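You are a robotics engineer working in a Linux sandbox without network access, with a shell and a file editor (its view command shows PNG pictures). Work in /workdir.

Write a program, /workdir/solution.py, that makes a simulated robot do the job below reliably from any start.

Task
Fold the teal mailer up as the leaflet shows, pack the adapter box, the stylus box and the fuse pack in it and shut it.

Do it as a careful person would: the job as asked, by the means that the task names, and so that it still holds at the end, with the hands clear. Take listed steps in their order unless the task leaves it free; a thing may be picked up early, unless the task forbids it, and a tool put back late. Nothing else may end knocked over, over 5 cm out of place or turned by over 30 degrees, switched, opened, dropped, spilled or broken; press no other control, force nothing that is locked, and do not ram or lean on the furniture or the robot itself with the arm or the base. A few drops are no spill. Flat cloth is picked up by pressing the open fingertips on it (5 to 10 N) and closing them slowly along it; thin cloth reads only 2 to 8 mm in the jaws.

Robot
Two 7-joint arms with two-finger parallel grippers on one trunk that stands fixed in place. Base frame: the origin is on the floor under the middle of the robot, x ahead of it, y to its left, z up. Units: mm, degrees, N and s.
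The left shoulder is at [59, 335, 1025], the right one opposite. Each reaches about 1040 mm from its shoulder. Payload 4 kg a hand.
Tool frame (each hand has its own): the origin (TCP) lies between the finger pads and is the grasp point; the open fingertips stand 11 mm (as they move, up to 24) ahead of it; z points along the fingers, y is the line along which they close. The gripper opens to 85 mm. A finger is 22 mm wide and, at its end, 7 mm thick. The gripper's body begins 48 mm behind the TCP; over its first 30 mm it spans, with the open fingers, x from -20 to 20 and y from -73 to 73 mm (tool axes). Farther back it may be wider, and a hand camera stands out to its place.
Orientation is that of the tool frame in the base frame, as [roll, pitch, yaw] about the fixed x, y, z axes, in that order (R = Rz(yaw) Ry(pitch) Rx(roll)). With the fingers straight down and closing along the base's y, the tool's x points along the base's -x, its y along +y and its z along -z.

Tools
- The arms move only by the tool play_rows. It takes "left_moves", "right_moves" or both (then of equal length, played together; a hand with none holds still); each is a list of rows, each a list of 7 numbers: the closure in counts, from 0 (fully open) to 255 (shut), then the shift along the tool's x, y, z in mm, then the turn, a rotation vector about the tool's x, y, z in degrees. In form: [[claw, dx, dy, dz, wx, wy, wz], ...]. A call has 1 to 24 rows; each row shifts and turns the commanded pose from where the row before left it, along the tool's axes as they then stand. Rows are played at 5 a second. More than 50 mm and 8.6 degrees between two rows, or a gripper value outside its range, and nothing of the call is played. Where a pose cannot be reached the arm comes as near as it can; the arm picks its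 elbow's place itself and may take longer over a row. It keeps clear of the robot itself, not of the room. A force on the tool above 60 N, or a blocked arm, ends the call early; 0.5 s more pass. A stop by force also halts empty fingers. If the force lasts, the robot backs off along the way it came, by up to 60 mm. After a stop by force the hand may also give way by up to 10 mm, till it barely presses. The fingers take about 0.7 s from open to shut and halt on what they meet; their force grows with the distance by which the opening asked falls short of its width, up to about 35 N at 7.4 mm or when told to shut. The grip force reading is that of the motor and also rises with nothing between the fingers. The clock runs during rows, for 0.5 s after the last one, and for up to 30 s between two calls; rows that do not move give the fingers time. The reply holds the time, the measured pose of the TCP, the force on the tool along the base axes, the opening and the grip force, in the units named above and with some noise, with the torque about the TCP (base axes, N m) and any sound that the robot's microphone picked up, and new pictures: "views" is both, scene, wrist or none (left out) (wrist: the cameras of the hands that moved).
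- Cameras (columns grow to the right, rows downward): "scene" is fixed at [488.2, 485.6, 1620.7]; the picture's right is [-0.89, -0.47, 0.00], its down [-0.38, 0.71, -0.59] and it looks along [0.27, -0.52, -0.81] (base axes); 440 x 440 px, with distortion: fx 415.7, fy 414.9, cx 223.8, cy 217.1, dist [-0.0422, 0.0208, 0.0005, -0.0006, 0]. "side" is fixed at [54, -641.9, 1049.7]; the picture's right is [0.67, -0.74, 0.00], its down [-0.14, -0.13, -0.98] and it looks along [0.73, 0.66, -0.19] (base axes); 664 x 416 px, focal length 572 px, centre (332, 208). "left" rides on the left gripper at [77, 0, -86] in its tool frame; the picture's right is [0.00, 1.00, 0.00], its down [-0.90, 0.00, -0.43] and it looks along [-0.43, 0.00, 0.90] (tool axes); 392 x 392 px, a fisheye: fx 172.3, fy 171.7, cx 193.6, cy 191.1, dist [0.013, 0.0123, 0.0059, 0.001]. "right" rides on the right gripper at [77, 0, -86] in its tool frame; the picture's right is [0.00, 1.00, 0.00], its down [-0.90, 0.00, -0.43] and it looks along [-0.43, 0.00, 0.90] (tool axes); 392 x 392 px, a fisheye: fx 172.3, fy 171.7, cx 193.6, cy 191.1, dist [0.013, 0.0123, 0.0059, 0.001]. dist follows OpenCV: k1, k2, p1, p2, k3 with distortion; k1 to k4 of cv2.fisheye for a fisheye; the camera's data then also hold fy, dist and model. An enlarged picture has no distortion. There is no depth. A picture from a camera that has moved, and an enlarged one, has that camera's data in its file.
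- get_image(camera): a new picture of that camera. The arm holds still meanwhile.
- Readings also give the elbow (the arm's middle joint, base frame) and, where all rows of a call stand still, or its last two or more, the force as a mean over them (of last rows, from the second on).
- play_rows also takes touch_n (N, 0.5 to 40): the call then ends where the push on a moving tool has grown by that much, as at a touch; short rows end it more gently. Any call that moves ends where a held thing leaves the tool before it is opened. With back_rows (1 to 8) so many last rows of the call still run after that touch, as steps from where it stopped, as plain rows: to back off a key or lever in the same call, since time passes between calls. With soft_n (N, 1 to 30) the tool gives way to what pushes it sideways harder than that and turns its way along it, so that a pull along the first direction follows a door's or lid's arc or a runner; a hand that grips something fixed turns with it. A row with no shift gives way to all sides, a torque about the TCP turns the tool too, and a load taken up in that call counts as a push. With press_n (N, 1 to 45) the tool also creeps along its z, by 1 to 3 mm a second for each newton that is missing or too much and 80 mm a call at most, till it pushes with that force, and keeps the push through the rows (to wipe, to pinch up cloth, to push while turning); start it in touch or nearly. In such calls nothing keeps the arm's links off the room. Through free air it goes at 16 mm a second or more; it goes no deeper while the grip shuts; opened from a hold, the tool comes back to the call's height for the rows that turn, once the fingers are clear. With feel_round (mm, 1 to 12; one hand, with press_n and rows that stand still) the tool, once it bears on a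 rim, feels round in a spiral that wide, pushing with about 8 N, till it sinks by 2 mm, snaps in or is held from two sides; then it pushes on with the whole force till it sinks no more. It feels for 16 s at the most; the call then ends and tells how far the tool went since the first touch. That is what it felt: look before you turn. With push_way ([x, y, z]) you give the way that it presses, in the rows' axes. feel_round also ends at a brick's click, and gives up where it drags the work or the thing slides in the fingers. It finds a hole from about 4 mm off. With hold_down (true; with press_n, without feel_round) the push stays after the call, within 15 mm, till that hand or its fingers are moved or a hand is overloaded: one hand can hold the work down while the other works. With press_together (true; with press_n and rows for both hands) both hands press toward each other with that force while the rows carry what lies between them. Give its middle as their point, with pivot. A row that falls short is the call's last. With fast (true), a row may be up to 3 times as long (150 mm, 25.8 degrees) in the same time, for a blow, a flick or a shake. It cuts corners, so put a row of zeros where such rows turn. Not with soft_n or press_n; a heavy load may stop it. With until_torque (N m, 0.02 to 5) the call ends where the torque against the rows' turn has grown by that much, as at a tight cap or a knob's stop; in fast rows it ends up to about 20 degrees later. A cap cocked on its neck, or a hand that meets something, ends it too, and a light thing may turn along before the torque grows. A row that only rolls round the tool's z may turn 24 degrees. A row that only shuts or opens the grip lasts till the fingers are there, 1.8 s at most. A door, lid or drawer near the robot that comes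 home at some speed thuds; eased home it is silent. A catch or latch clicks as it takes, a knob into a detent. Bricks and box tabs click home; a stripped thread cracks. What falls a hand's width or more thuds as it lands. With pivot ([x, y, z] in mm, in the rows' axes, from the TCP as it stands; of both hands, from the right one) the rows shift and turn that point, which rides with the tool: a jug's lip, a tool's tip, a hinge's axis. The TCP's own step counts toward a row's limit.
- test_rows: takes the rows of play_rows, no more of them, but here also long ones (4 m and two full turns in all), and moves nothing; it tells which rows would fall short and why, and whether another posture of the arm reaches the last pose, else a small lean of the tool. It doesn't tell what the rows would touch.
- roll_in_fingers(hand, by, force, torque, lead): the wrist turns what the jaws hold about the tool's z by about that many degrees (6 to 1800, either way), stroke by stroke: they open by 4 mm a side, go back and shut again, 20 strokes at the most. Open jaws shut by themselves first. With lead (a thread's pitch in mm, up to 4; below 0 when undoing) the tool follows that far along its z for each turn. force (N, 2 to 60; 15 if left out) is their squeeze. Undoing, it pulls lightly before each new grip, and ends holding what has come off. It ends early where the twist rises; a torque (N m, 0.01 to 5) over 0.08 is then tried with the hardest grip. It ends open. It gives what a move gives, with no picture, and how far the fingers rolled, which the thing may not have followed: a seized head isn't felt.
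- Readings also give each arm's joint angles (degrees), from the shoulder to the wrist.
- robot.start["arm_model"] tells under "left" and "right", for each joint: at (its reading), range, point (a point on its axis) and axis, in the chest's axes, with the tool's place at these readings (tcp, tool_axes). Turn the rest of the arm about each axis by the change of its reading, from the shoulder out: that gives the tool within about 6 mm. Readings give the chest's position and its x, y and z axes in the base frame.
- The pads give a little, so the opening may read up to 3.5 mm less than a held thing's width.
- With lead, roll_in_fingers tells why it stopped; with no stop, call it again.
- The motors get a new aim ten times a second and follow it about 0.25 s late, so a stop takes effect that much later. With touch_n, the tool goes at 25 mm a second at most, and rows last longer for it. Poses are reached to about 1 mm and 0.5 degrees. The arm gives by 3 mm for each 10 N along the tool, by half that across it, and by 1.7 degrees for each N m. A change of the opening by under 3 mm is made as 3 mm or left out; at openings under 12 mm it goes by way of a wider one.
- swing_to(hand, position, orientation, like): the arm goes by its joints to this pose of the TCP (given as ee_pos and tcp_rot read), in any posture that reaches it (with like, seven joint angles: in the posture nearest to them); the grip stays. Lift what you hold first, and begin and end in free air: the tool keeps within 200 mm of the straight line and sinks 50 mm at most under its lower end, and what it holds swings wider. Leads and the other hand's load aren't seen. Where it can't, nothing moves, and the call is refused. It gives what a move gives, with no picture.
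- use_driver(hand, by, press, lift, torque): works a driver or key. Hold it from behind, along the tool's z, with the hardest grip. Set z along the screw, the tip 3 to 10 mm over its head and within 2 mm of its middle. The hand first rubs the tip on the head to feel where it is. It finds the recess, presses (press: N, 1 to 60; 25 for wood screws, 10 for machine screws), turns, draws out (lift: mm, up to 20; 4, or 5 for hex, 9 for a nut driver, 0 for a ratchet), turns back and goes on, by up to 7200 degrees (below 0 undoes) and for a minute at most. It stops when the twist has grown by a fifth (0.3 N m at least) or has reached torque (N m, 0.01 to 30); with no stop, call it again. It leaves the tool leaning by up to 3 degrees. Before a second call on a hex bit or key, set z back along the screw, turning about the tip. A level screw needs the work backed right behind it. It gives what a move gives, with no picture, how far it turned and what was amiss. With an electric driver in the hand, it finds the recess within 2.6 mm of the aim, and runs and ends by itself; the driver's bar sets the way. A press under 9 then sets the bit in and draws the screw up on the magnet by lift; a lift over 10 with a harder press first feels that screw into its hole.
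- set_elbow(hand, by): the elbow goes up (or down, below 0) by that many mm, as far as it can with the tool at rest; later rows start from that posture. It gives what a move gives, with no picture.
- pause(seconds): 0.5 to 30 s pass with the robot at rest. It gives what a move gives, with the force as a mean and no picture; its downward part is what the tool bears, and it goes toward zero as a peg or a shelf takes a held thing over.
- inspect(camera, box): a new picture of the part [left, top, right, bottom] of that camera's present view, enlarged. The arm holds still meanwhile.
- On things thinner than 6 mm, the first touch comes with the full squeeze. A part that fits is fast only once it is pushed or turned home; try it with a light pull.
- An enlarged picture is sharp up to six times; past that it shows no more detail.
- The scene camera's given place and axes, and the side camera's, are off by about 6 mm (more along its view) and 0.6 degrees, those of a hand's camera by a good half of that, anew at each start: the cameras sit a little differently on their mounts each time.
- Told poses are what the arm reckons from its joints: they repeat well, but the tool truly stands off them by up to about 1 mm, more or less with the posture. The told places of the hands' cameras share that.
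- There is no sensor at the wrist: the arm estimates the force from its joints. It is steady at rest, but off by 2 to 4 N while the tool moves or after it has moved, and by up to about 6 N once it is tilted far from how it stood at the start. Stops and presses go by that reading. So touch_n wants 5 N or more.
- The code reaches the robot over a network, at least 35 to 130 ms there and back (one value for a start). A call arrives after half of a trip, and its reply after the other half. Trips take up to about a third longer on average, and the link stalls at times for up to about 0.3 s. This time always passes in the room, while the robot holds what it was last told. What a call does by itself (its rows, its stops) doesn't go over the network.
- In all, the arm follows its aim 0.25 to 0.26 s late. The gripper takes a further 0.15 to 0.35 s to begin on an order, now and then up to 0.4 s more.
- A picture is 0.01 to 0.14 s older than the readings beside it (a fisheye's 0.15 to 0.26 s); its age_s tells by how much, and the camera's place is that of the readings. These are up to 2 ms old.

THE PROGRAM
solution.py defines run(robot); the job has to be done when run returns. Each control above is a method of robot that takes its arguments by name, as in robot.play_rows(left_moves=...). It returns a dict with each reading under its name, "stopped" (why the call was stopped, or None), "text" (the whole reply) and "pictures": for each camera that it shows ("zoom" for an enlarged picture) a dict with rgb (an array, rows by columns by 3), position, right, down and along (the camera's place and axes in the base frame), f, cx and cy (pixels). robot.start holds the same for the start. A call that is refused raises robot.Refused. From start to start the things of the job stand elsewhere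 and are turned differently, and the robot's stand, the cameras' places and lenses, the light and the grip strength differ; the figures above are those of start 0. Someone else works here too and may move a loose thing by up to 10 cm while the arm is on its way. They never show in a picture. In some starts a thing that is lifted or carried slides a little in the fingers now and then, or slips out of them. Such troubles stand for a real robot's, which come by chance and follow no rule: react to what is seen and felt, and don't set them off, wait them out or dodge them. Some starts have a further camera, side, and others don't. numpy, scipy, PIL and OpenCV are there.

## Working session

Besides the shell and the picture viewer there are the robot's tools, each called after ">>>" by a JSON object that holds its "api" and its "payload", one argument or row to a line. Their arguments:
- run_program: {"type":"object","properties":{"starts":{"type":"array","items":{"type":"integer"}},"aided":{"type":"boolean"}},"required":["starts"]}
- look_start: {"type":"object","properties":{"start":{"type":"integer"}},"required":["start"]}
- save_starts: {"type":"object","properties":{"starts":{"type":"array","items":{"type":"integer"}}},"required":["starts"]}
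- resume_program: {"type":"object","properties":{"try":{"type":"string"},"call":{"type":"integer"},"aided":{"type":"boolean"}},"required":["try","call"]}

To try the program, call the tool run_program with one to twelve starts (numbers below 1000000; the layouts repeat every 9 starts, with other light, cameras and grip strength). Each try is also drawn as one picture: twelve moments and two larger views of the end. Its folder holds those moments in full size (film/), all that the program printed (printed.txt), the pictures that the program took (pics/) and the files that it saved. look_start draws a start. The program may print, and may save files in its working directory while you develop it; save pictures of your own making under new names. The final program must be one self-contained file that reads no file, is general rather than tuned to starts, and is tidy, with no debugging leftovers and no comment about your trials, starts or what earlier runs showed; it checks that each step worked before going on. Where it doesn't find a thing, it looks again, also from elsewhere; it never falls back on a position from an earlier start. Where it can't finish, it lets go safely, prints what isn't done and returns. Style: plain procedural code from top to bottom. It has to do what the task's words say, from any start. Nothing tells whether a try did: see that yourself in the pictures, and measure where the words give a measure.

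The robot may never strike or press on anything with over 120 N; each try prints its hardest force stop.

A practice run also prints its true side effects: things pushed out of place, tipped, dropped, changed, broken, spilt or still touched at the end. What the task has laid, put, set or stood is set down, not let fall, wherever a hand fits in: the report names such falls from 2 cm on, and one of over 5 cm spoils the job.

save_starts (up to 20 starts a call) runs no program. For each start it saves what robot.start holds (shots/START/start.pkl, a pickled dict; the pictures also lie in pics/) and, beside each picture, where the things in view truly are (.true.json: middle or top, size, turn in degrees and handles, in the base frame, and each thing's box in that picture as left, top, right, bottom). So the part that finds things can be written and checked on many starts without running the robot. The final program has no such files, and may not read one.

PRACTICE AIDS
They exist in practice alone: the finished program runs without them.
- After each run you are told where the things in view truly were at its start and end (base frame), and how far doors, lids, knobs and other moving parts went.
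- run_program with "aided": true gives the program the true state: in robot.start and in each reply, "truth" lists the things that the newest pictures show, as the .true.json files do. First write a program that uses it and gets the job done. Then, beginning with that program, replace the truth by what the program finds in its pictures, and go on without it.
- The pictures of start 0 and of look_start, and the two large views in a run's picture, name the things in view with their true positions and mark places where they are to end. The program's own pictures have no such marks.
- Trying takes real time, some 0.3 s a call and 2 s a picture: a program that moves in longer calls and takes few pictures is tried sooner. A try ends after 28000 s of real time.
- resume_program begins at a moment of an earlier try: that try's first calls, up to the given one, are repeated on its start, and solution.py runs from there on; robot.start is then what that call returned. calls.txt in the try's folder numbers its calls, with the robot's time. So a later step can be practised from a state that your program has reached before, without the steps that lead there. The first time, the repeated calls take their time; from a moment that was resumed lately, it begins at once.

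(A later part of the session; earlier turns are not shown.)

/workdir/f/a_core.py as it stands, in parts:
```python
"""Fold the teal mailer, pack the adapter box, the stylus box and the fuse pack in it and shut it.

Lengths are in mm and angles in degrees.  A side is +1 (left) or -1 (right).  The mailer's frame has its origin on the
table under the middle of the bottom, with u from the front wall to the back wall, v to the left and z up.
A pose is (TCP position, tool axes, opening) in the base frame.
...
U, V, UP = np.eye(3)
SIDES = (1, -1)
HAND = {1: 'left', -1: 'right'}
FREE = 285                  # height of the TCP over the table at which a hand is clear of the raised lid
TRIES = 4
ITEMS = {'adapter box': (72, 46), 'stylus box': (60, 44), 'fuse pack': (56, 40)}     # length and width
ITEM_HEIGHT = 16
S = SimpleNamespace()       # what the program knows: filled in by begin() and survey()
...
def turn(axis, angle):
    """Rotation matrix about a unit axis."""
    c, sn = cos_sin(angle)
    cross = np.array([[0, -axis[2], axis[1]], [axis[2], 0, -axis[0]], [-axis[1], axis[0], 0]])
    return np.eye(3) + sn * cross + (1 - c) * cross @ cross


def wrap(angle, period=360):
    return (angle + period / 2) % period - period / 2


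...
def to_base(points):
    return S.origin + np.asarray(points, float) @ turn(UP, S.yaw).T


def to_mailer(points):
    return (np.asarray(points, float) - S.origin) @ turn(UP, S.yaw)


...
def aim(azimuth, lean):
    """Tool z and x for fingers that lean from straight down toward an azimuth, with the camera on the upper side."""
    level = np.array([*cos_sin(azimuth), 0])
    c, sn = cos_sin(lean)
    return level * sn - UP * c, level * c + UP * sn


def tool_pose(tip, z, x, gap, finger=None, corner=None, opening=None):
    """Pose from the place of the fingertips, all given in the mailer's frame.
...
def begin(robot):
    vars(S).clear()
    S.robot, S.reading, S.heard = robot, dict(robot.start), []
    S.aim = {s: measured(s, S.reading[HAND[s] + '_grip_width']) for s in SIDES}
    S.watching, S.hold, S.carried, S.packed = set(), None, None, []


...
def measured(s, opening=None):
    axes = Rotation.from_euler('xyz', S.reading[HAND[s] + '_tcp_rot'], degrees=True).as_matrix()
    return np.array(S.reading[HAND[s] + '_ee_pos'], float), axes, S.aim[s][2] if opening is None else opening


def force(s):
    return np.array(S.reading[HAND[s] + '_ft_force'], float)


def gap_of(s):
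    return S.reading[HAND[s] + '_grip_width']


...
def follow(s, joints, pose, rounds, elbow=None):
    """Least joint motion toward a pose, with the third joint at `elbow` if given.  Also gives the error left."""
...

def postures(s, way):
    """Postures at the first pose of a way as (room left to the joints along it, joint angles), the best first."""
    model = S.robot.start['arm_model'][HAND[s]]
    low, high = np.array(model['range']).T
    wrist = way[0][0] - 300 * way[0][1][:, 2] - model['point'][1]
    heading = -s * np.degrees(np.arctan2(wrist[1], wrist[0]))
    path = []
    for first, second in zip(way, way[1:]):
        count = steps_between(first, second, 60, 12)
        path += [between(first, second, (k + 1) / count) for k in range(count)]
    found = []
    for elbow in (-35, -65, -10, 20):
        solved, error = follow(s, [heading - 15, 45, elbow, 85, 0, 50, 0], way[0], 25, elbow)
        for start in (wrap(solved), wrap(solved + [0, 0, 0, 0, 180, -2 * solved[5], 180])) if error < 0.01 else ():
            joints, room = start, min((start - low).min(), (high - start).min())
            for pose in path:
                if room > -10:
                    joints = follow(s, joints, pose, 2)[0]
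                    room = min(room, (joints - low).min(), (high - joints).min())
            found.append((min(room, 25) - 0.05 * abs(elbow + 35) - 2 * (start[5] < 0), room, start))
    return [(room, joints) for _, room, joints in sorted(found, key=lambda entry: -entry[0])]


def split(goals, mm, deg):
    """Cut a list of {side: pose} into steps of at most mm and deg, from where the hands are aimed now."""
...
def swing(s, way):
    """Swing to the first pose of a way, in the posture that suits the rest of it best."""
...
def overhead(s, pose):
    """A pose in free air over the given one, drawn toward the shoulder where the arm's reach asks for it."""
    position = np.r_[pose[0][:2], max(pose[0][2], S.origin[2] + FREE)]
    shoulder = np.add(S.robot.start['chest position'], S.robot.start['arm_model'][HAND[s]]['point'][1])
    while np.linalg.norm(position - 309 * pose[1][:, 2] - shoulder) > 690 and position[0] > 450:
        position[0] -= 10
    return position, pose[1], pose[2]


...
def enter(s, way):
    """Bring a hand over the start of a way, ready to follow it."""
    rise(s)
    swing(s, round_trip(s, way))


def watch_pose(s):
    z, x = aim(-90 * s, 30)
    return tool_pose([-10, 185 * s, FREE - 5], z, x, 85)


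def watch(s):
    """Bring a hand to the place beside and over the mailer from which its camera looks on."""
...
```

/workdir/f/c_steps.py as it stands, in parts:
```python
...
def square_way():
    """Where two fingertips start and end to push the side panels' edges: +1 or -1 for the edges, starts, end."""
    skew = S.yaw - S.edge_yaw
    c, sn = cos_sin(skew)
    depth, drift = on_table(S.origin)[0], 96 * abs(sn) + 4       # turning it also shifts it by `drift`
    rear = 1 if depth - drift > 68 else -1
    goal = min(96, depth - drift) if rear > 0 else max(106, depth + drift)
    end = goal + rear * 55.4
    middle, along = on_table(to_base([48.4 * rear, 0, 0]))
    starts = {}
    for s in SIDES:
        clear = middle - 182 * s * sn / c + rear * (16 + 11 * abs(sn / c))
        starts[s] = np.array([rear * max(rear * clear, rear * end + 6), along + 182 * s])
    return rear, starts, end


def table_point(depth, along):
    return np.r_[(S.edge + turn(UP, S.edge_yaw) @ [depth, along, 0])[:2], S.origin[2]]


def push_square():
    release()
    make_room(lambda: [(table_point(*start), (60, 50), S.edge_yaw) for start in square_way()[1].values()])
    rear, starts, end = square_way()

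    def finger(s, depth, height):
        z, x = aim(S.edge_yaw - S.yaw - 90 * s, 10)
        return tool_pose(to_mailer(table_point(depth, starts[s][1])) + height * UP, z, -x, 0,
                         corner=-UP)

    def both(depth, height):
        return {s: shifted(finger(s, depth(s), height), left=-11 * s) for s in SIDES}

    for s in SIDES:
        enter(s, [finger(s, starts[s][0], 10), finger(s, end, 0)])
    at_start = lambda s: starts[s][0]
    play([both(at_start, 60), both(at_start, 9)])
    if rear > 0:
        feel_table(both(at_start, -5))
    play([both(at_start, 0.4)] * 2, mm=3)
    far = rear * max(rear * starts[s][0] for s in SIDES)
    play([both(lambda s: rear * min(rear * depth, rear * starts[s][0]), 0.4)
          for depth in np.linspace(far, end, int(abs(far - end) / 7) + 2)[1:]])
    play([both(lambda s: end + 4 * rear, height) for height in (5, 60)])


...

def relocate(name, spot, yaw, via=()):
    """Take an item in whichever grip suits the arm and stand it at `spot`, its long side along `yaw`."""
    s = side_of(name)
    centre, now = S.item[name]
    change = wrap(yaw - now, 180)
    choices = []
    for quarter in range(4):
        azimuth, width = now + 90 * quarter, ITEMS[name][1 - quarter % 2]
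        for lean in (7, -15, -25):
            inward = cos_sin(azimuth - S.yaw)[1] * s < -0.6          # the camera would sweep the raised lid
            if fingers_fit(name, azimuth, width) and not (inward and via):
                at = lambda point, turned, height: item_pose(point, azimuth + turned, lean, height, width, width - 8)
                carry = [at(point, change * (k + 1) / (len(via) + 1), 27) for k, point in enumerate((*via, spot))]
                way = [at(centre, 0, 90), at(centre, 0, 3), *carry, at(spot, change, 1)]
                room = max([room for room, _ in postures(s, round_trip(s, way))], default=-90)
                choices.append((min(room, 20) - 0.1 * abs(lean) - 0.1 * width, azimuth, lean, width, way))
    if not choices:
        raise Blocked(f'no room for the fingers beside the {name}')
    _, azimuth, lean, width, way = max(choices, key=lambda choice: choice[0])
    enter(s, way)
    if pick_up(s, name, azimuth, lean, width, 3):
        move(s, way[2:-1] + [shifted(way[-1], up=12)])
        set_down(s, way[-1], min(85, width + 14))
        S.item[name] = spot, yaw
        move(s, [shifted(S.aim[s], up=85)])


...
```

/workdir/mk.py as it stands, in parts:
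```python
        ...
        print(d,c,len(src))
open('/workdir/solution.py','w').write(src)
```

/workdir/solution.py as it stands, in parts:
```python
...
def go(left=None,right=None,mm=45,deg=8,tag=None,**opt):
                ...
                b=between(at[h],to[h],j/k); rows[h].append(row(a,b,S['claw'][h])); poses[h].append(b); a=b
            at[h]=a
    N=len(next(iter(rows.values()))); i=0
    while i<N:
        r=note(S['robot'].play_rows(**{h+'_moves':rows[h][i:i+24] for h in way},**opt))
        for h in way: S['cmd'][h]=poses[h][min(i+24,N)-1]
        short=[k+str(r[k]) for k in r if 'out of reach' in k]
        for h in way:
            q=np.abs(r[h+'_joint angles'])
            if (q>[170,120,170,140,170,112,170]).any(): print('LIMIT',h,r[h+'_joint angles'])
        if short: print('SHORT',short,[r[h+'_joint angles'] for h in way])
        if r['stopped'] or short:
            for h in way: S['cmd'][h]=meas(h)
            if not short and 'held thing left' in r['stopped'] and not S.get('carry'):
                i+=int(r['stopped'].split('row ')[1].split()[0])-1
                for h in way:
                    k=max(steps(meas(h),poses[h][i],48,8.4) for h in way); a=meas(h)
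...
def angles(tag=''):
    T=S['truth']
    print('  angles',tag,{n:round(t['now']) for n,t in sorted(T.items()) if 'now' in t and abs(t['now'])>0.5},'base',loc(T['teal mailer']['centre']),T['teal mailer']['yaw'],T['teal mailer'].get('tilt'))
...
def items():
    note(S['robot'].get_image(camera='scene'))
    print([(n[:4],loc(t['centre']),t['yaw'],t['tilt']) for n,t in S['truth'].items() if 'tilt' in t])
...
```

```bash
cd /workdir/f && python3 - <<'E'
s=open('c_steps.py').read()
old=s[s.index("    def finger(s, depth, height):"):s.index("    for s in SIDES:\n        enter(s, [finger")]
new='''    def finger(s, depth, height):
        z, x = aim(S.edge_yaw - S.yaw - 90 * s, 10)
        return tool_pose(to_mailer(table_point(depth, starts[s][1])) + (height + 1.9) * UP, z, -x, 0)

    def both(depth, height):
        return {s: finger(s, depth(s), height) for s in SIDES}

'''
s=s.replace(old,new)
open('c_steps.py','w').write(s)
E
cat > b_see.py <<'E'
# ---------------------------------------------------------------- the blank: hinged panels of 3 mm card

def rectangle(u0, u1, v0, v1):
    return [(u0, v0), (u1, v0), (u1, v1), (u0, v1)]


def blank_panels():
    """name: (parent, point on the hinge, axis that it folds about, outline), for the flat blank."""
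    panels = {
        'bottom': (None, None, None, rectangle(-51.5, 51.5, -93.5, 93.5)),
        'front wall': ('bottom', (-51.5, 0), V, rectangle(-114.5, -51.5, -90, 90)),
        'back wall': ('bottom', (51.5, 0), -V, rectangle(51.5, 114.5, -90, 90)),
        'lid': ('back wall', (114.5, 0), -V, rectangle(114.5, 214, -81.5, 81.5)),
        'tuck flap': ('lid', (214, 0), -V, [(214, -76), (249, -76), (264.5, -69.5), (271, -54), (271, 54),
                                            (264.5, 69.5), (249, 76), (214, 76)])}
    ear = [(55, 90), (55, 132), (58, 136), (93, 136), (109, 110), (110, 90)]
    wing = [(116, 81.5), (120, 97), (135, 116), (158, 135), (188, 135), (206, 81.5)]
    for s in SIDES:
        side = HAND[s] + ' '
        for name, parent, hinge, outline in (
                ('lid wing', 'lid', 81.5, wing),
                ('back ear', 'back wall', 90, ear),
                ('front ear', 'front wall', 90, [(-u, v) for u, v in ear]),
                ('outer wall', 'bottom', 93.5, rectangle(-53, 53, 93.5, 156.5)),
                ('wall top', side + 'outer wall', 156.5, rectangle(-49, 49, 156.5, 163.5)),
                ('inner wall', side + 'wall top', 163.5, [(-49, 163.5), (49, 163.5), (46, 224), (-46, 224)])):
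            panels[side + name] = parent, (0, s * hinge), s * U, [(u, s * v) for u, v in outline]
    return panels


PANELS = blank_panels()


def place_panel(name, points, angles):
    """Where points of a panel of the flat blank lie in the mailer's frame at these hinge angles."""
    while PANELS[name][0]:
        parent, hinge, axis, _ = PANELS[name]
        points = (points - [*hinge, 1.5]) @ turn(axis, angles[name]).T + [*hinge, 1.5]
        name = parent
    return points


def corners():
    return to_base(np.vstack([place_panel(name, np.c_[panel[3], np.full(len(panel[3]), 1.5)], S.angle)
                              for name, panel in PANELS.items()]))


# ---------------------------------------------------------------- cameras

def project(camera, points):
    x, y, z = ((np.atleast_2d(points) - camera['position']) @ np.array([camera[k] for k in ('right', 'down', 'along')]).T).T
    if camera.get('model') == 'fisheye':
        radius = np.hypot(x, y) + 1e-9
        angle = np.arctan2(radius, z)
        scale = angle * np.polyval([*camera['dist'][::-1], 1], angle ** 2) / radius
    else:
        scale = 1 / np.maximum(z, 1e-3)
    return np.c_[camera['cx'] + camera['f'] * x * scale, camera['cy'] + camera.get('fy', camera['f']) * y * scale]


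def lens_of(s):
    """The hand camera's data for where the hand is now."""
    camera = dict(S.robot.start['pictures'][HAND[s]])
    start = S.robot.start
    change = measured(s)[1] @ Rotation.from_euler('xyz', start[HAND[s] + '_tcp_rot'], degrees=True).as_matrix().T
    camera['position'] = measured(s)[0] + change @ (camera['position'] - np.array(start[HAND[s] + '_ee_pos']))
    camera.update({key: change @ camera[key] for key in ('right', 'down', 'along')})
    return camera


def take_picture(s, points=None, margin=6):
    """A picture from a hand's camera: the whole view, or the enlarged part round these points."""
    if points is None:
        picture = call('get_image', camera=HAND[s])['pictures'][HAND[s]]
    else:
        camera = lens_of(s)
        size = len(camera['rgb'])
        pixels = project(camera, points)
        middle, half = (pixels.min(0) + pixels.max(0)) / 2, min(np.ptp(pixels, axis=0).max() / 2 + margin, size / 3)
        middle = np.clip(middle, half, size - half)
        box = np.r_[middle - half, middle + half].round().astype(int).tolist()
        picture = call('inspect', camera=HAND[s], box=box)['pictures']['zoom']
    return dict(picture, side=s, hands={side: measured(side, gap_of(side)) for side in SIDES})


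SURVEY = ((600, 190, 1010, -140, 5), (570, 190, 960, 0, 22))      # fingertips' x, y to the side, z; azimuth, lean


def survey_pose(s, x, y, height, azimuth, lean):
    z, tool_x = aim(azimuth * s - S.yaw, lean)
    return tool_pose(to_mailer([x, y * s, height]), z, tool_x, 85)


E
cat > dev.py <<'E'


# ================================================================ development only
import pickle, zlib, base64, builtins, time, sys, copy
STUB = True
RESUME = None
STOP_AFTER = None
D = SimpleNamespace(n=0, truth={}, pics=[], checks={}, done=[], t0=time.time(), skip=[])
def log(*a): builtins.print(*a, file=open('log.txt', 'a'))
def print(*a):
    log('PRINT', *a); builtins.print(*a)
def I(x): return ','.join(str(int(round(float(k)))) for k in x)
def note(r):
    for t in r.get('truth') or []: D.truth[t['name'].replace('teal mailer ', '')] = t
def short(n): return ''.join(w[0] for w in n.split()) if ' ' in n else n
def tangles(): return {n: t['now'] for n, t in D.truth.items() if 'now' in t}
_call = call
def call(control, **a):
    f = sys._getframe(1); names = []
    while f and len(names) < 2:
        if f.f_code.co_name not in ('play', 'move', 'swing', 'enter', '<lambda>', 'dwell', 'take_picture', '<listcomp>', 'repeat', 'fold'): names.append(f'{f.f_code.co_name}:{f.f_lineno}')
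        f = f.f_back
    before = tangles(); D.n += 1
    try: r = _call(control, **a)
    except S.robot.Refused as e:
        log(f'#{D.n} REFUSED', control, names, e); raise
    note(r)
    t = f"#{D.n} {S.reading['clock']:.0f}s {control[:5]} {names[0]}"
    for s in SIDES:
        if HAND[s] + '_moves' in a or a.get('hand') == HAND[s]:
            p = measured(s)[0]; q = np.abs(S.reading[HAND[s] + '_joint angles']); room = min((np.array([175, 126, 175, 145, 175, 117, 175]) - q).min(), q[3])
            t += f" {HAND[s][0]} {I(to_mailer(p))} F {I(force(s) @ turn(UP, S.yaw))} w{gap_of(s):.0f}" + (f" TIGHT {I(S.reading[HAND[s] + '_joint angles'])}" if room < 6 else '')
    if r['stopped']: t += ' STOP ' + r['stopped'][11:75]
    for k in r:
        if 'reach' in k or k == 'heard': t += f' <{k}={r[k]}>'
    if control == 'swing_to' and np.abs(np.array(a['like']) - S.reading[a['hand'] + '_joint angles']).max() > 15: t += f" WANTED {I(a['like'])} GOT {I(S.reading[a['hand'] + '_joint angles'])}"
    t += ' | ' + ' '.join(f'{short(n)}={v:.0f}' for n, v in tangles().items() if abs(v - before.get(n, 0)) > 2)
    log(t); return r
_take = take_picture
def take_picture(s, *a, **k):
    p = _take(s, *a, **k)
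    f = sys._getframe(1); names = []
    while f: names.append(f.f_code.co_name); f = f.f_back
    q = dict(p); q['rgb'] = cv2.imencode('.png', p['rgb'])[1]
    D.pics.append(dict(picture=q, call=D.n, stack=names[:6], truth=copy.deepcopy(D.truth), fresh=[t['name'] for t in S.reading.get('truth') or []], state=state(True), hinges=getattr(D, 'hinges', ())))
    return p
def state(light=False): return copy.deepcopy({k: v for k, v in vars(S).items() if k not in ('robot', 'reading') and not (light and k == 'views')})
def true_pose():
    m = D.truth['teal mailer']; return np.array(m['centre'][:2]), wrap(m['yaw'] + 90, 180)
def true_item(name):
    t = D.truth[name]; return np.array(t['centre'], float) - [0, 0, 8], t['yaw']
def compare(tag):
    if 'teal mailer' not in D.truth: return
    c, y = true_pose(); T = tangles()
    log(f'   {tag} at {S.origin.round(1)} {S.yaw:.1f} err {(S.origin[:2] - c).round(1)} {S.yaw - y:.1f} tilt {D.truth["teal mailer"].get("tilt")} |', ' '.join(f'{short(n)}={v:.0f}' + (f'({S.angle[n]:.0f})' if abs(S.angle[n] - v) > 2 else '') for n, v in T.items() if abs(v) > 2 or abs(S.angle[n]) > 3))
if STUB:
    def set_table_height(z): log('   table', z); S.origin = np.r_[S.origin[:2], z]
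    def from_truth():
        c, S.yaw = true_pose(); S.origin = np.r_[c, S.origin[2]]; S.angle.update(tangles())
    def survey():
        S.origin, S.yaw, S.felt, S.angle = np.array([600., 0, 740]), 0., False, {n: 0. for n in PANELS}
        from_truth()
        for place in SURVEY:
            for s in SIDES: swing(s, [survey_pose(s, *place)])
            for s in SIDES: take_picture(s); take_picture(s, corners())
        for s in SIDES: watch(s)
        for s in SIDES: take_picture(s)
        look()
        for s in SIDES: call('get_image', camera='scene') if s > 0 else None
        S.item = {n: true_item(n) for n in ITEMS}
        c = true_pose()[0]
        S.edge, S.edge_yaw = np.array([522. if abs(c[1] - 56) < 3 else 485. if abs(c[1] + 29) < 3 else 479., 0, 740]), 0.
    def look(hinges=()):
        for s in sorted(S.watching): take_picture(s, corners())
        from_truth()
    def find_item(name):
        for s in sorted(S.watching): take_picture(s)
        S.item[name] = true_item(name); log('   item', name, I(to_mailer(S.item[name][0])), S.item[name][1] - S.yaw, D.truth[name]['tilt'])
    def look_at_item(s, name):
        take_picture(s, S.item[name][0] + np.array([[70, 70, 8], [-70, 70, 8], [70, -70, 8], [-70, -70, 8]])); S.item[name] = true_item(name); return True
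    def is_bare(picture, shape, own): return shape[0][1] < 290
_look = look
def look(hinges=()):
    D.hinges = hinges; r = _look(hinges); compare('look'); D.hinges = (); return r
class Halt(BaseException): pass
def checkpointed(f, label):
    def g(*a, **k):
        name = label(*a); top = not getattr(D, 'depth', 0)
        if top and name in D.skip: D.skip.remove(name); D.done.append(name); return
        if top:
            log(f'=== {name} (call {D.n})'); D.checks[D.n] = (state(), list(D.done), D.truth.copy(), dict(S.reading, pictures=None, truth=None))
        D.depth = getattr(D, 'depth', 0) + 1
        try: f(*a, **k)
        finally: D.depth -= 1
        if top:
            D.done.append(name)
            if STOP_AFTER and STOP_AFTER in name: raise Halt
    return g
repeat = checkpointed(repeat, lambda *a: a[0]); pack = checkpointed(pack, lambda n: 'pack ' + n); survey = checkpointed(survey, lambda: 'survey')
_begin = begin
def begin(robot):
    _begin(robot); note(robot.start); S.origin, S.yaw = np.array([600., 0, 740]), 0.
    if RESUME:
        start, D.n, (st, D.skip, truth, reading) = pickle.loads(zlib.decompress(base64.b64decode(RESUME)))
        S.robot = Again(robot, start); vars(S).update(st); S.reading = reading; D.truth = truth
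class Again:
    def __init__(s, r, start): s.r = r; s.start = start
    def __getattr__(s, k): return getattr(s.r, k)
_run = run
def run(robot):
    try: _run(robot)
    except Halt: pass
    finally:
        open('dev.pkl', 'wb').write(pickle.dumps(dict(start=S.robot.start, pics=D.pics, checks=D.checks)))
        compare('end'); builtins.print('calls', D.n, 'clock', S.reading['clock'], 'real', round(time.time() - D.t0), 'last', D.done[-1:])
E
cat > build.py <<'E'
#!/usr/bin/env python3
# build.py [final] [vision] [stop=NAME] [RUNDIR:call] [extra.py]
import sys,pickle,zlib,base64,glob
F='/workdir/f/'
src=''.join(open(F+n).read() for n in ('a_core.py','b_see.py','c_steps.py'))
if 'final' not in sys.argv:
    dev=open(F+'dev.py').read()
    for a in sys.argv[1:]:
        if a=='vision': dev=dev.replace('STUB = True','STUB = False')
        elif a.startswith('stop='): dev=dev.replace('STOP_AFTER = None','STOP_AFTER = '+repr(a[5:]))
        elif a.endswith('.py'): dev+=open(a).read()
        elif ':' in a:
            t,c=a.split(':'); d=pickle.load(open(glob.glob(f'/workdir/runs/{t}*')[0]+'/dev.pkl','rb'))
            dev=dev.replace('RESUME = None','RESUME = '+repr(base64.b64encode(zlib.compress(pickle.dumps((d['start'],int(c),d['checks'][int(c)]))))))
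    src+=dev
open('/workdir/solution.py','w').write(src); print(len(src),'bytes',src.count('\n'),'lines')
E
chmod +x build.py
cat > dry.py <<'E'
# kinematic dry run: python3 dry.py layout [y x]
import sys,pickle,numpy as np,builtins,time,json,glob
F='/workdir/f/'
exec(''.join(open(F+n).read() for n in ('a_core.py','b_see.py','c_steps.py')))
k=int(sys.argv[1]); st=pickle.load(open(f'/workdir/shots/{k}/start.pkl','rb'))
T={}
for f in glob.glob(f'/workdir/shots/{k}/pics/*.true.json')+glob.glob(f'/workdir/shots/{k+9}/pics/*.true.json'):
    for t in json.load(open(f))['things']: T[t['name']]=t
LIM=np.array([175,126,175,145,175,117,175])
def where():
    f=sys._getframe(2); n=[]
    while f and len(n)<2:
        if f.f_code.co_name not in ('play','move','swing','enter','<lambda>','call','repeat','fold'): n.append(f'{f.f_code.co_name}:{f.f_lineno}')
        f=f.f_back
    return n
class Fake:
    Refused=KeyError; start=st; n=0; swings=0; rows=0
    def __init__(s): s.q={h:np.array(st[HAND[h]+'_joint angles'],float) for h in SIDES}; s.w={h:85 for h in SIDES}; s.p={}
    def reply(s):
        s.n+=1; r={'stopped':None,'clock':0}
        for h in s.p: n=HAND[h]; r.update({n+'_ee_pos':s.p[h][0],n+'_tcp_rot':Rotation.from_matrix(s.p[h][1]).as_euler('xyz',degrees=True),n+'_ft_force':[0,0,10],n+'_grip_width':max(3,s.w[h]+7.5 if s.w[h]<80 else 85),n+'_joint angles':s.q[h]})
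        return r
    def pause(s,**k): return s.reply()
    def swing_to(s,hand,position,orientation,like):
        h=1 if hand=='left' else -1; s.swings+=1
        s.q[h]=np.array(like); s.p[h]=(np.array(position),Rotation.from_euler('xyz',orientation,degrees=True).as_matrix()); return s.reply()
    def play_rows(s,**k):
        for h in SIDES:
            worst=(99,)
            for r in k.get(HAND[h]+'_moves',[]):
                assert np.linalg.norm(r[1:4])<=50 and np.linalg.norm(r[4:])<=8.6; s.rows+=1
                p,R=s.p[h]; s.p[h]=(p+R@np.array(r[1:4]),R@Rotation.from_rotvec(np.radians(r[4:7])).as_matrix()); s.w[h]=85-r[0]/3
                s.q[h],e=follow(h,s.q[h],s.p[h],3); worst=min(worst,(min((LIM-np.abs(s.q[h])).min(),s.q[h][3])-e*1e3,np.round(s.q[h]).astype(int).tolist()))
            if worst[0]<10: print('  tight',where(),HAND[h],round(worst[0]),worst[1])
        return s.reply()
def survey():
    m=T['teal mailer']; S.origin=np.array([*m['centre'][:2],740.]); S.yaw=wrap(m['yaw']+90,180); S.felt=False; S.angle={n:0. for n in PANELS}
    for place in SURVEY:
        for s in SIDES: swing(s,[survey_pose(s,*place)])
    for s in SIDES: watch(s)
    S.item={n:(np.array(T[n]['centre'])-[0,0,8.],T[n]['yaw']) for n in ITEMS}; S.edge=np.array([522. if k==0 else 479,0,740]); S.edge_yaw=0
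def set_table_height(z): pass
def look(h=()):
    for n in h[:1]:
        S.angle[n]=32 if n=='back wall' and S.angle[n]==0 else 0 if 'wing' in n and S.angle[n]==55 else 88
        if 'outer' in n:
            if S.angle[h[2]]==0: S.angle[n]=0; S.angle[h[2]]=30
            else: S.angle.update({q:90 for q in h})
_push=push_square
def push_square():
    _push(); e=square_way()[2]; S.origin=np.array([S.edge[0]+e-55.4,S.origin[1]+1.5*S.yaw,740]); S.yaw=0.
    if len(sys.argv)>2: S.origin[1]=float(sys.argv[2]); S.origin[0]=float(sys.argv[3]); S.edge[0]=S.origin[0]-96
    print('squared',S.origin)
def find_item(n): pass
def look_at_item(s,n): return True
def is_bare(p,shape,own): return shape[0][1]<290
def take_picture(*a): pass
_rel=relocate
def relocate(name,spot,yaw,via=()): print('relocate',name,S.item[name][0],'->',spot.round()); _rel(name,spot,yaw,via)
_pick=pick_up
def pick_up(s,name,az,lean,w,d): print('  pick',name,round(wrap(az)),lean,w); return _pick(s,name,az,lean,w,d)
robot=Fake(); t=time.time(); run(robot); print('layout',k,'calls',robot.n,'swings',robot.swings,'rows',robot.rows,round(time.time()-t))
E
python3 dry.py 4
```

```text
Stopped while trying to move the adapter box out of the way: no bare place for the adapter box
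Stopped while trying to move the adapter box out of the way: no bare place for the adapter box
Stopped while trying to move the adapter box out of the way: no bare place for the adapter box
Stopped while trying to move the adapter box out of the way: no bare place for the adapter box
Not done: move the adapter box out of the way
layout 4 calls 8 swings 6 rows 6 1
```

```bash
cd /workdir/f && sed -i 's/(table_point(\*start), (60, 50), S.edge_yaw)/(table_point(*start), (34, 32), S.edge_yaw)/' c_steps.py && sed -i 's/shape\[0\]\[1\]<290/shape[0][1]<310/' dry.py && sed -i 's/shape\[0\]\[1\] < 290/shape[0][1] < 310/' dev.py && (for k in 0 1 2 3; do python3 dry.py $k; done > /tmp/d1.txt 2>&1 & for k in 4 5 6 7 8; do python3 dry.py $k; done > /tmp/d2.txt 2>&1; wait; cat /tmp/d1.txt /tmp/d2.txt | cut -c1-150)
```

```text
squared [595.98229136  42.5        740.        ]
  pick adapter box 86 7 46
relocate stylus box [842. 252. 740.] -> [591. 258. 740.]
  pick stylus box -17 -15 60
  pick stylus box 90 7 44
relocate fuse pack [ 822. -365.  740.] -> [ 591. -172.  740.]
  pick fuse pack -25 -15 56
  pick fuse pack -90 7 40
The mailer is folded, packed and shut.
layout 0 calls 342 swings 70 rows 1498 30
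squared [573.68233644  82.5        740.        ]
  pick adapter box 93 7 46
relocate stylus box [863. 269. 740.] -> [569. 298. 740.]
  pick stylus box 16 -25 60
  pick stylus box 90 7 44
  pick fuse pack -112 7 40
The mailer is folded, packed and shut.
layout 1 calls 329 swings 68 rows 1462 24
squared [575.  -5. 740.]
  pick adapter box 85 7 46
  pick stylus box 99 7 44
  pick fuse pack -134 7 40
The mailer is folded, packed and shut.
layout 2 calls 316 swings 66 rows 1428 25
squared [575. -29. 740.]
  pick adapter box 91 7 46
relocate stylus box [813. 240. 740.] -> [570. 186. 740.]
  pick stylus box -5 -15 60
  pick stylus box 90 7 44
  pick fuse pack -78 7 40
  tight ['pick_up:864', 'pick_up:61'] right -339 [-1, 87, 22, -22, -29, 114, -87]
  tight ['pick_up:872', 'pick_up:61'] right -344 [3, 79, 24, 6, -28, 97, -79]
  tight ['pick_up:873', 'pick_up:61'] right -321 [4, 82, 24, 6, -29, 93, -79]
  tight ['pick_up:876', 'pick_up:61'] right -313 [4, 83, 26, 6, -30, 92, -79]
  tight ['pick_up:881', 'pick_up:61'] right -321 [4, 82, 27, 6, -32, 93, -79]
  tight ['put_in:988', 'step:1009'] right -293 [-3, 93, 27, -22, -33, 107, -86]
  tight ['put_in:988', 'step:1009'] right -93 [-14, 97, 54, -93, -75, 128, 76]
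  tight ['put_in:990', 'step:1009'] right -90 [-9, 94, 55, -90, -76, 124, 92]
  tight ['set_down:887', 'put_in:991'] right -79 [4, 98, 63, -79, -68, 113, 106]
  tight ['set_down:889', 'put_in:991'] right -79 [4, 98, 63, -79, -68, 113, 106]
  tight ['put_in:993', 'step:1009'] right -78 [4, 96, 62, -78, -69, 114, 106]
  tight ['put_in:998', 'step:1009'] right -76 [5, 93, 60, -76, -71, 116, 106]
  tight ['rise:291', 'watch:308'] right -72 [6, 87, 57, -72, -75, 120, 107]
The mailer is folded, packed and shut.
layout 3 calls 329 swings 68 rows 1448 26
relocate adapter box [686. 264. 740.] -> [686. 309. 740.]
  pick adapter box -105 7 46
squared [575.  57. 740.]
  pick adapter box 100 7 46
  pick stylus box 86 7 44
  pick fuse pack -124 7 40
The mailer is folded, packed and shut.
layout 4 calls 329 swings 68 rows 1463 25
squared [575.  -44.5 740. ]
  pick adapter box 84 7 46
  pick stylus box 59 7 44
  tight ['pick_up:864', 'pick_up:61'] left -224 [10, 82, -33, -6, 27, 106, -67]
  tight ['pick_up:872', 'pick_up:61'] left -191 [10, 87, -34, -6, 28, 101, -66]
  tight ['pick_up:873', 'pick_up:61'] left -185 [10, 88, -35, -6, 29, 100, -66]
  tight ['pick_up:876', 'pick_up:61'] left -182 [10, 89, -38, -6, 31, 99, -66]
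  tight ['pick_up:881', 'pick_up:61'] left -189 [10, 87, -39, -6, 32, 101, -66]
  tight ['put_in:988', 'step:1009'] left -117 [9, 87, -41, -6, 35, 101, -58]
  tight ['put_in:988', 'step:1009'] left -88 [15, 113, 13, -88, -12, 152, 105]
  tight ['put_in:990', 'step:1009'] left -84 [18, 109, 17, -84, -22, 147, 120]
  tight ['set_down:887', 'put_in:991'] left -64 [29, 110, 24, -64, -22, 125, 127]
  tight ['set_down:889', 'put_in:991'] left -64 [29, 110, 24, -64, -22, 125, 127]
  tight ['put_in:993', 'step:1009'] left -63 [29, 107, 23, -63, -22, 127, 128]
  tight ['put_in:996', 'step:1009'] left -71 [26, 112, 23, -71, -23, 129, 129]
  tight ['put_in:997', 'step:1009'] left -70 [26, 111, 23, -70, -23, 128, 128]
  tight ['put_in:998', 'step:1009'] left -64 [29, 104, 22, -64, -23, 130, 128]
  tight ['rise:291', 'watch:308'] left -60 [30, 97, 21, -60, -24, 134, 129]
relocate fuse pack [ 849. -390.  740.] -> [ 570. -260.  740.]
  pick fuse pack 13 -15 56
  pick fuse pack -90 7 40
The mailer is folded, packed and shut.
layout 5 calls 329 swings 68 rows 1461 27
Not done: the right arm finds no way to [ 686. -301. 1030.]
Traceback (most recent call last):
  File "<string>", line 1129, in run
  File "/workdir/f/dry.py", line 40, in survey
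    for s in SIDES: watch(s)
                    ~~~~~^^^
  File "<string>", line 309, in watch
  File "<string>", line 272, in swing
Blocked: the right arm finds no way to [ 686. -301. 1030.]

During handling of the above exception, another exception occurred:

Traceback (most recent call last):
  File "/workdir/f/dry.py", line 62, in <module>
    robot=Fake(); t=time.time(); run(robot); print('layout',k,'calls',robot.n,'swings',robot.swings,'rows',robot.rows,round(time.time()-t))
                                 ~~~^^^^^^^
  File "<string>", line 1137, in run
  File "<string>", line 474, in recover
  File "<string>", line 309, in watch
  File "<string>", line 272, in swing
Blocked: the right arm finds no way to [ 686. -301. 1030.]
squared [575. -41. 740.]
  pick adapter box 75 7 46
  pick stylus box 85 7 44
  pick fuse pack -63 7 40
The mailer is folded, packed and shut.
layout 7 calls 316 swings 66 rows 1416 26
relocate adapter box [748. 164. 740.] -> [793. 194. 740.]
  pick adapter box 173 7 72
squared [575.  -30.5 740. ]
relocate adapter box [793. 194. 740.] -> [570. 184. 740.]
  pick adapter box 171 7 72
  pick adapter box 90 7 46
  pick stylus box 116 7 44
  pick fuse pack -92 7 40
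The mailer is folded, packed and shut.
layout 8 calls 340 swings 70 rows 1496 27
```

```bash
cd /workdir/f && python3 - <<'E'
s=open('a_core.py').read()
s=s.replace('''def postures(s, way):
    """Postures at the first pose of a way as (room left to the joints along it, joint angles), the best first."""
    model = S.robot.start['arm_model'][HAND[s]]
    low, high = np.array(model['range']).T
    wrist = way[0][0] - 300 * way[0][1][:, 2] - model['point'][1]
    heading = -s * np.degrees(np.arctan2(wrist[1], wrist[0]))
''','''def shoulder_to_wrist(s, pose):
    shoulder = np.add(S.robot.start['chest position'], S.robot.start['arm_model'][HAND[s]]['point'][1])
    return pose[0] - HAND_LENGTH * pose[1][:, 2] - shoulder


def postures(s, way):
    """Postures at the first pose of a way as (room left to the joints along it, joint angles), the best first."""
    if max(np.linalg.norm(shoulder_to_wrist(s, pose)) for pose in way) > ARM_LENGTH - 8:
        return []
    low, high = np.array(S.robot.start['arm_model'][HAND[s]]['range']).T
    wrist = shoulder_to_wrist(s, way[0])
    heading = -s * np.degrees(np.arctan2(wrist[1], wrist[0]))
''')
s=s.replace('''    shoulder = np.add(S.robot.start['chest position'], S.robot.start['arm_model'][HAND[s]]['point'][1])
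    while np.linalg.norm(position - 309 * pose[1][:, 2] - shoulder) > 690 and position[0] > 450:
''','''    while np.linalg.norm(shoulder_to_wrist(s, (position, pose[1]))) > ARM_LENGTH - 45 and position[0] > 400:
''')
s=s.replace('''TRIES = 4
''','''ARM_LENGTH = 735            # shoulder to wrist, stretched
HAND_LENGTH = 309           # wrist to TCP
TRIES = 4
''')
s=s.replace('''    z, x = aim(-90 * s, 30)
    return tool_pose([-10, 185 * s, FREE - 5], z, x, 85)''','''    z, x = aim(-90 * s - S.yaw, 30)
    return overhead(s, tool_pose(to_mailer(S.origin + [-10, 185 * s, FREE - 5]), z, x, 85))''')
open('a_core.py','w').write(s)
E
(for a in "3" "5" "6" "2 0 548" "2 0 575" "2 0 619"; do python3 dry.py $a; done > /tmp/d1.txt 2>&1 & for a in "2 60 548" "2 60 619" "2 125 575" "2 125 619" "2 30 600" "2 -30 619"; do python3 dry.py $a; done > /tmp/d2.txt 2>&1; wait; cat /tmp/d1.txt /tmp/d2.txt | grep -v "  pick\|The mailer" | cut -c1-150)
```

```text
squared [575. -29. 740.]
relocate stylus box [813. 240. 740.] -> [570. 186. 740.]
relocate fuse pack [ 864. -249.  740.] -> [ 570. -244.  740.]
layout 3 calls 342 swings 70 rows 1487 23
squared [575.  -44.5 740. ]
relocate stylus box [803. 189. 740.] -> [570. 170. 740.]
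relocate fuse pack [ 849. -390.  740.] -> [ 570. -260.  740.]
layout 5 calls 342 swings 70 rows 1503 19
squared [575. -88. 740.]
relocate adapter box [566. 211. 740.] -> [566. 256. 740.]
relocate fuse pack [ 823. -344.  740.] -> [ 570. -303.  740.]
layout 6 calls 342 swings 70 rows 1512 21
squared [548.   0. 740.]
layout 2 calls 316 swings 66 rows 1428 17
squared [575.   0. 740.]
layout 2 calls 316 swings 66 rows 1428 17
squared [619.   0. 740.]
relocate adapter box [689. 248. 740.] -> [839. 248. 740.]
Stopped while trying to fold the back wall: the right arm finds no way to [ 772. -239. 1025.]
relocate adapter box [839. 248. 740.] -> [614. 215. 740.]
layout 2 calls 341 swings 71 rows 1473 19
squared [548.  60. 740.]
layout 2 calls 316 swings 66 rows 1430 25
squared [619.  60. 740.]
relocate adapter box [689. 248. 740.] -> [839. 293. 740.]
  tight ['lift_edge:594', 'lift_lid:631'] right 9 [25, 84, -8, 9, 12, 72, -27]
  tight ['lift_edge:605', 'lift_lid:631'] right -107 [27, 83, -11, 4, 16, 79, -29]
  tight ['lift_edge:606', 'lift_lid:631'] right -111 [28, 85, -13, -3, 17, 82, -28]
  tight ['lift_lid:632', 'fold_box:818'] right -53 [19, 110, -32, -53, -3, 101, -8]
  tight ['lift_lid:633', 'fold_box:818'] right -52 [20, 109, -32, -52, -3, 100, -9]
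  tight ['lift_lid:634', 'fold_box:818'] right -52 [21, 109, -32, -52, -3, 100, -9]
  tight ['lift_lid:642', 'fold_box:818'] right -121 [39, 164, -26, -116, -34, 40, 27]
  tight ['lift_lid:644', 'fold_box:818'] right -121 [24, 139, -34, -121, -26, 100, 8]
  tight ['rise:298', 'watch:315'] right -122 [23, 135, -33, -122, -25, 104, 7]
Stopped while trying to fold the back wall: the right arm finds no way to [ 772. -179. 1025.]
relocate adapter box [839. 293. 740.] -> [614. 275. 740.]
layout 2 calls 341 swings 71 rows 1475 22
squared [575. 125. 740.]
  tight ['lift_edge:605', 'lift_lid:631'] right -101 [32, 88, 23, -8, -17, 86, -36]
  tight ['lift_edge:606', 'lift_lid:631'] right -96 [33, 85, 26, -4, -20, 84, -35]
  tight ['lift_lid:632', 'fold_box:818'] right -62 [8, 116, 11, -62, -38, 96, -35]
  tight ['lift_lid:633', 'fold_box:818'] right -61 [10, 115, 12, -61, -38, 95, -36]
  tight ['lift_lid:634', 'fold_box:818'] right -61 [11, 114, 12, -61, -37, 95, -36]
  tight ['lift_lid:642', 'fold_box:818'] right -118 [5, 157, 31, -118, 2, 47, -22]
  tight ['lift_lid:644', 'fold_box:818'] right -127 [-4, 143, 21, -127, -25, 87, -27]
  tight ['rise:298', 'watch:315'] right -127 [-3, 133, 19, -127, -28, 96, -33]
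  tight ['rise:298', 'watch:315'] left -1 [28, 22, 8, 123, -106, -12, 89]
layout 2 calls 316 swings 66 rows 1433 21
squared [619. 125. 740.]
Stopped while trying to move the adapter box out of the way: no bare place for the adapter box
Stopped while trying to move the adapter box out of the way: no bare place for the adapter box
Stopped while trying to move the adapter box out of the way: no bare place for the adapter box
Stopped while trying to move the adapter box out of the way: no bare place for the adapter box
Not done: move the adapter box out of the way
layout 2 calls 21 swings 10 rows 82 1
squared [600.  30. 740.]
layout 2 calls 316 swings 66 rows 1428 18
squared [619. -30. 740.]
relocate adapter box [689. 248. 740.] -> [674. 308. 740.]
  tight ['lift_edge:605', 'lift_lid:631'] left -6 [26, 85, -8, -1, 12, 81, -26]
  tight ['lift_edge:606', 'lift_lid:631'] left -10 [26, 85, -8, -2, 12, 82, -26]
  tight ['lift_lid:632', 'fold_box:818'] left -54 [14, 111, -26, -54, -9, 103, -9]
  tight ['lift_lid:633', 'fold_box:818'] left -53 [16, 111, -26, -53, -9, 102, -10]
  tight ['lift_lid:634', 'fold_box:818'] left -53 [16, 111, -26, -53, -9, 102, -11]
  tight ['lift_lid:642', 'fold_box:818'] left -122 [30, 165, -21, -117, -39, 42, 29]
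  tight ['lift_lid:644', 'fold_box:818'] left -121 [20, 141, -27, -121, -27, 97, 4]
  tight ['rise:298', 'watch:315'] left -122 [15, 136, -28, -122, -30, 104, 4]
Stopped while trying to fold the back wall: the left arm finds no way to [ 772.  209. 1025.]
layout 2 calls 330 swings 69 rows 1434 20
```

```bash
cd /workdir/f && python3 - <<'E'
s=open('c_steps.py').read()
s=s.replace('''    goal = min(96, depth - drift) if rear > 0 else max(106, depth + drift)
''','''    goal = min(np.clip(590 - S.edge[0], 72, 95), depth - drift) if rear > 0 else max(106, depth + drift)
''')
open('c_steps.py','w').write(s)
s=open('dry.py').read()
s=s.replace("_rel=relocate","""if len(sys.argv)>4:
    exec(open(F+'c_steps.py').read().split('def fold_box')[1].split('# ------')[0].join(['def fold_box','']).replace('-1 if S.origin[1] >= 0 else 1',sys.argv[4]))
    def make_room(z): pass
    def pack(n): pass
_rel=relocate""")
open('dry.py','w').write(s)
E
./build.py; cd /workdir
cd f; (for y in -120 -80 -40 100 160; do echo "== y $y s -1"; python3 dry.py 2 $y 575 -1 | grep -v "squared\|layout\|The mailer" | awk '{k=$2 $3; if(!(k in seen)){seen[k]=1; print}}' | head -8; done > /tmp/d1.txt 2>&1 &)
```

```text
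53915 bytes 1259 lines
```

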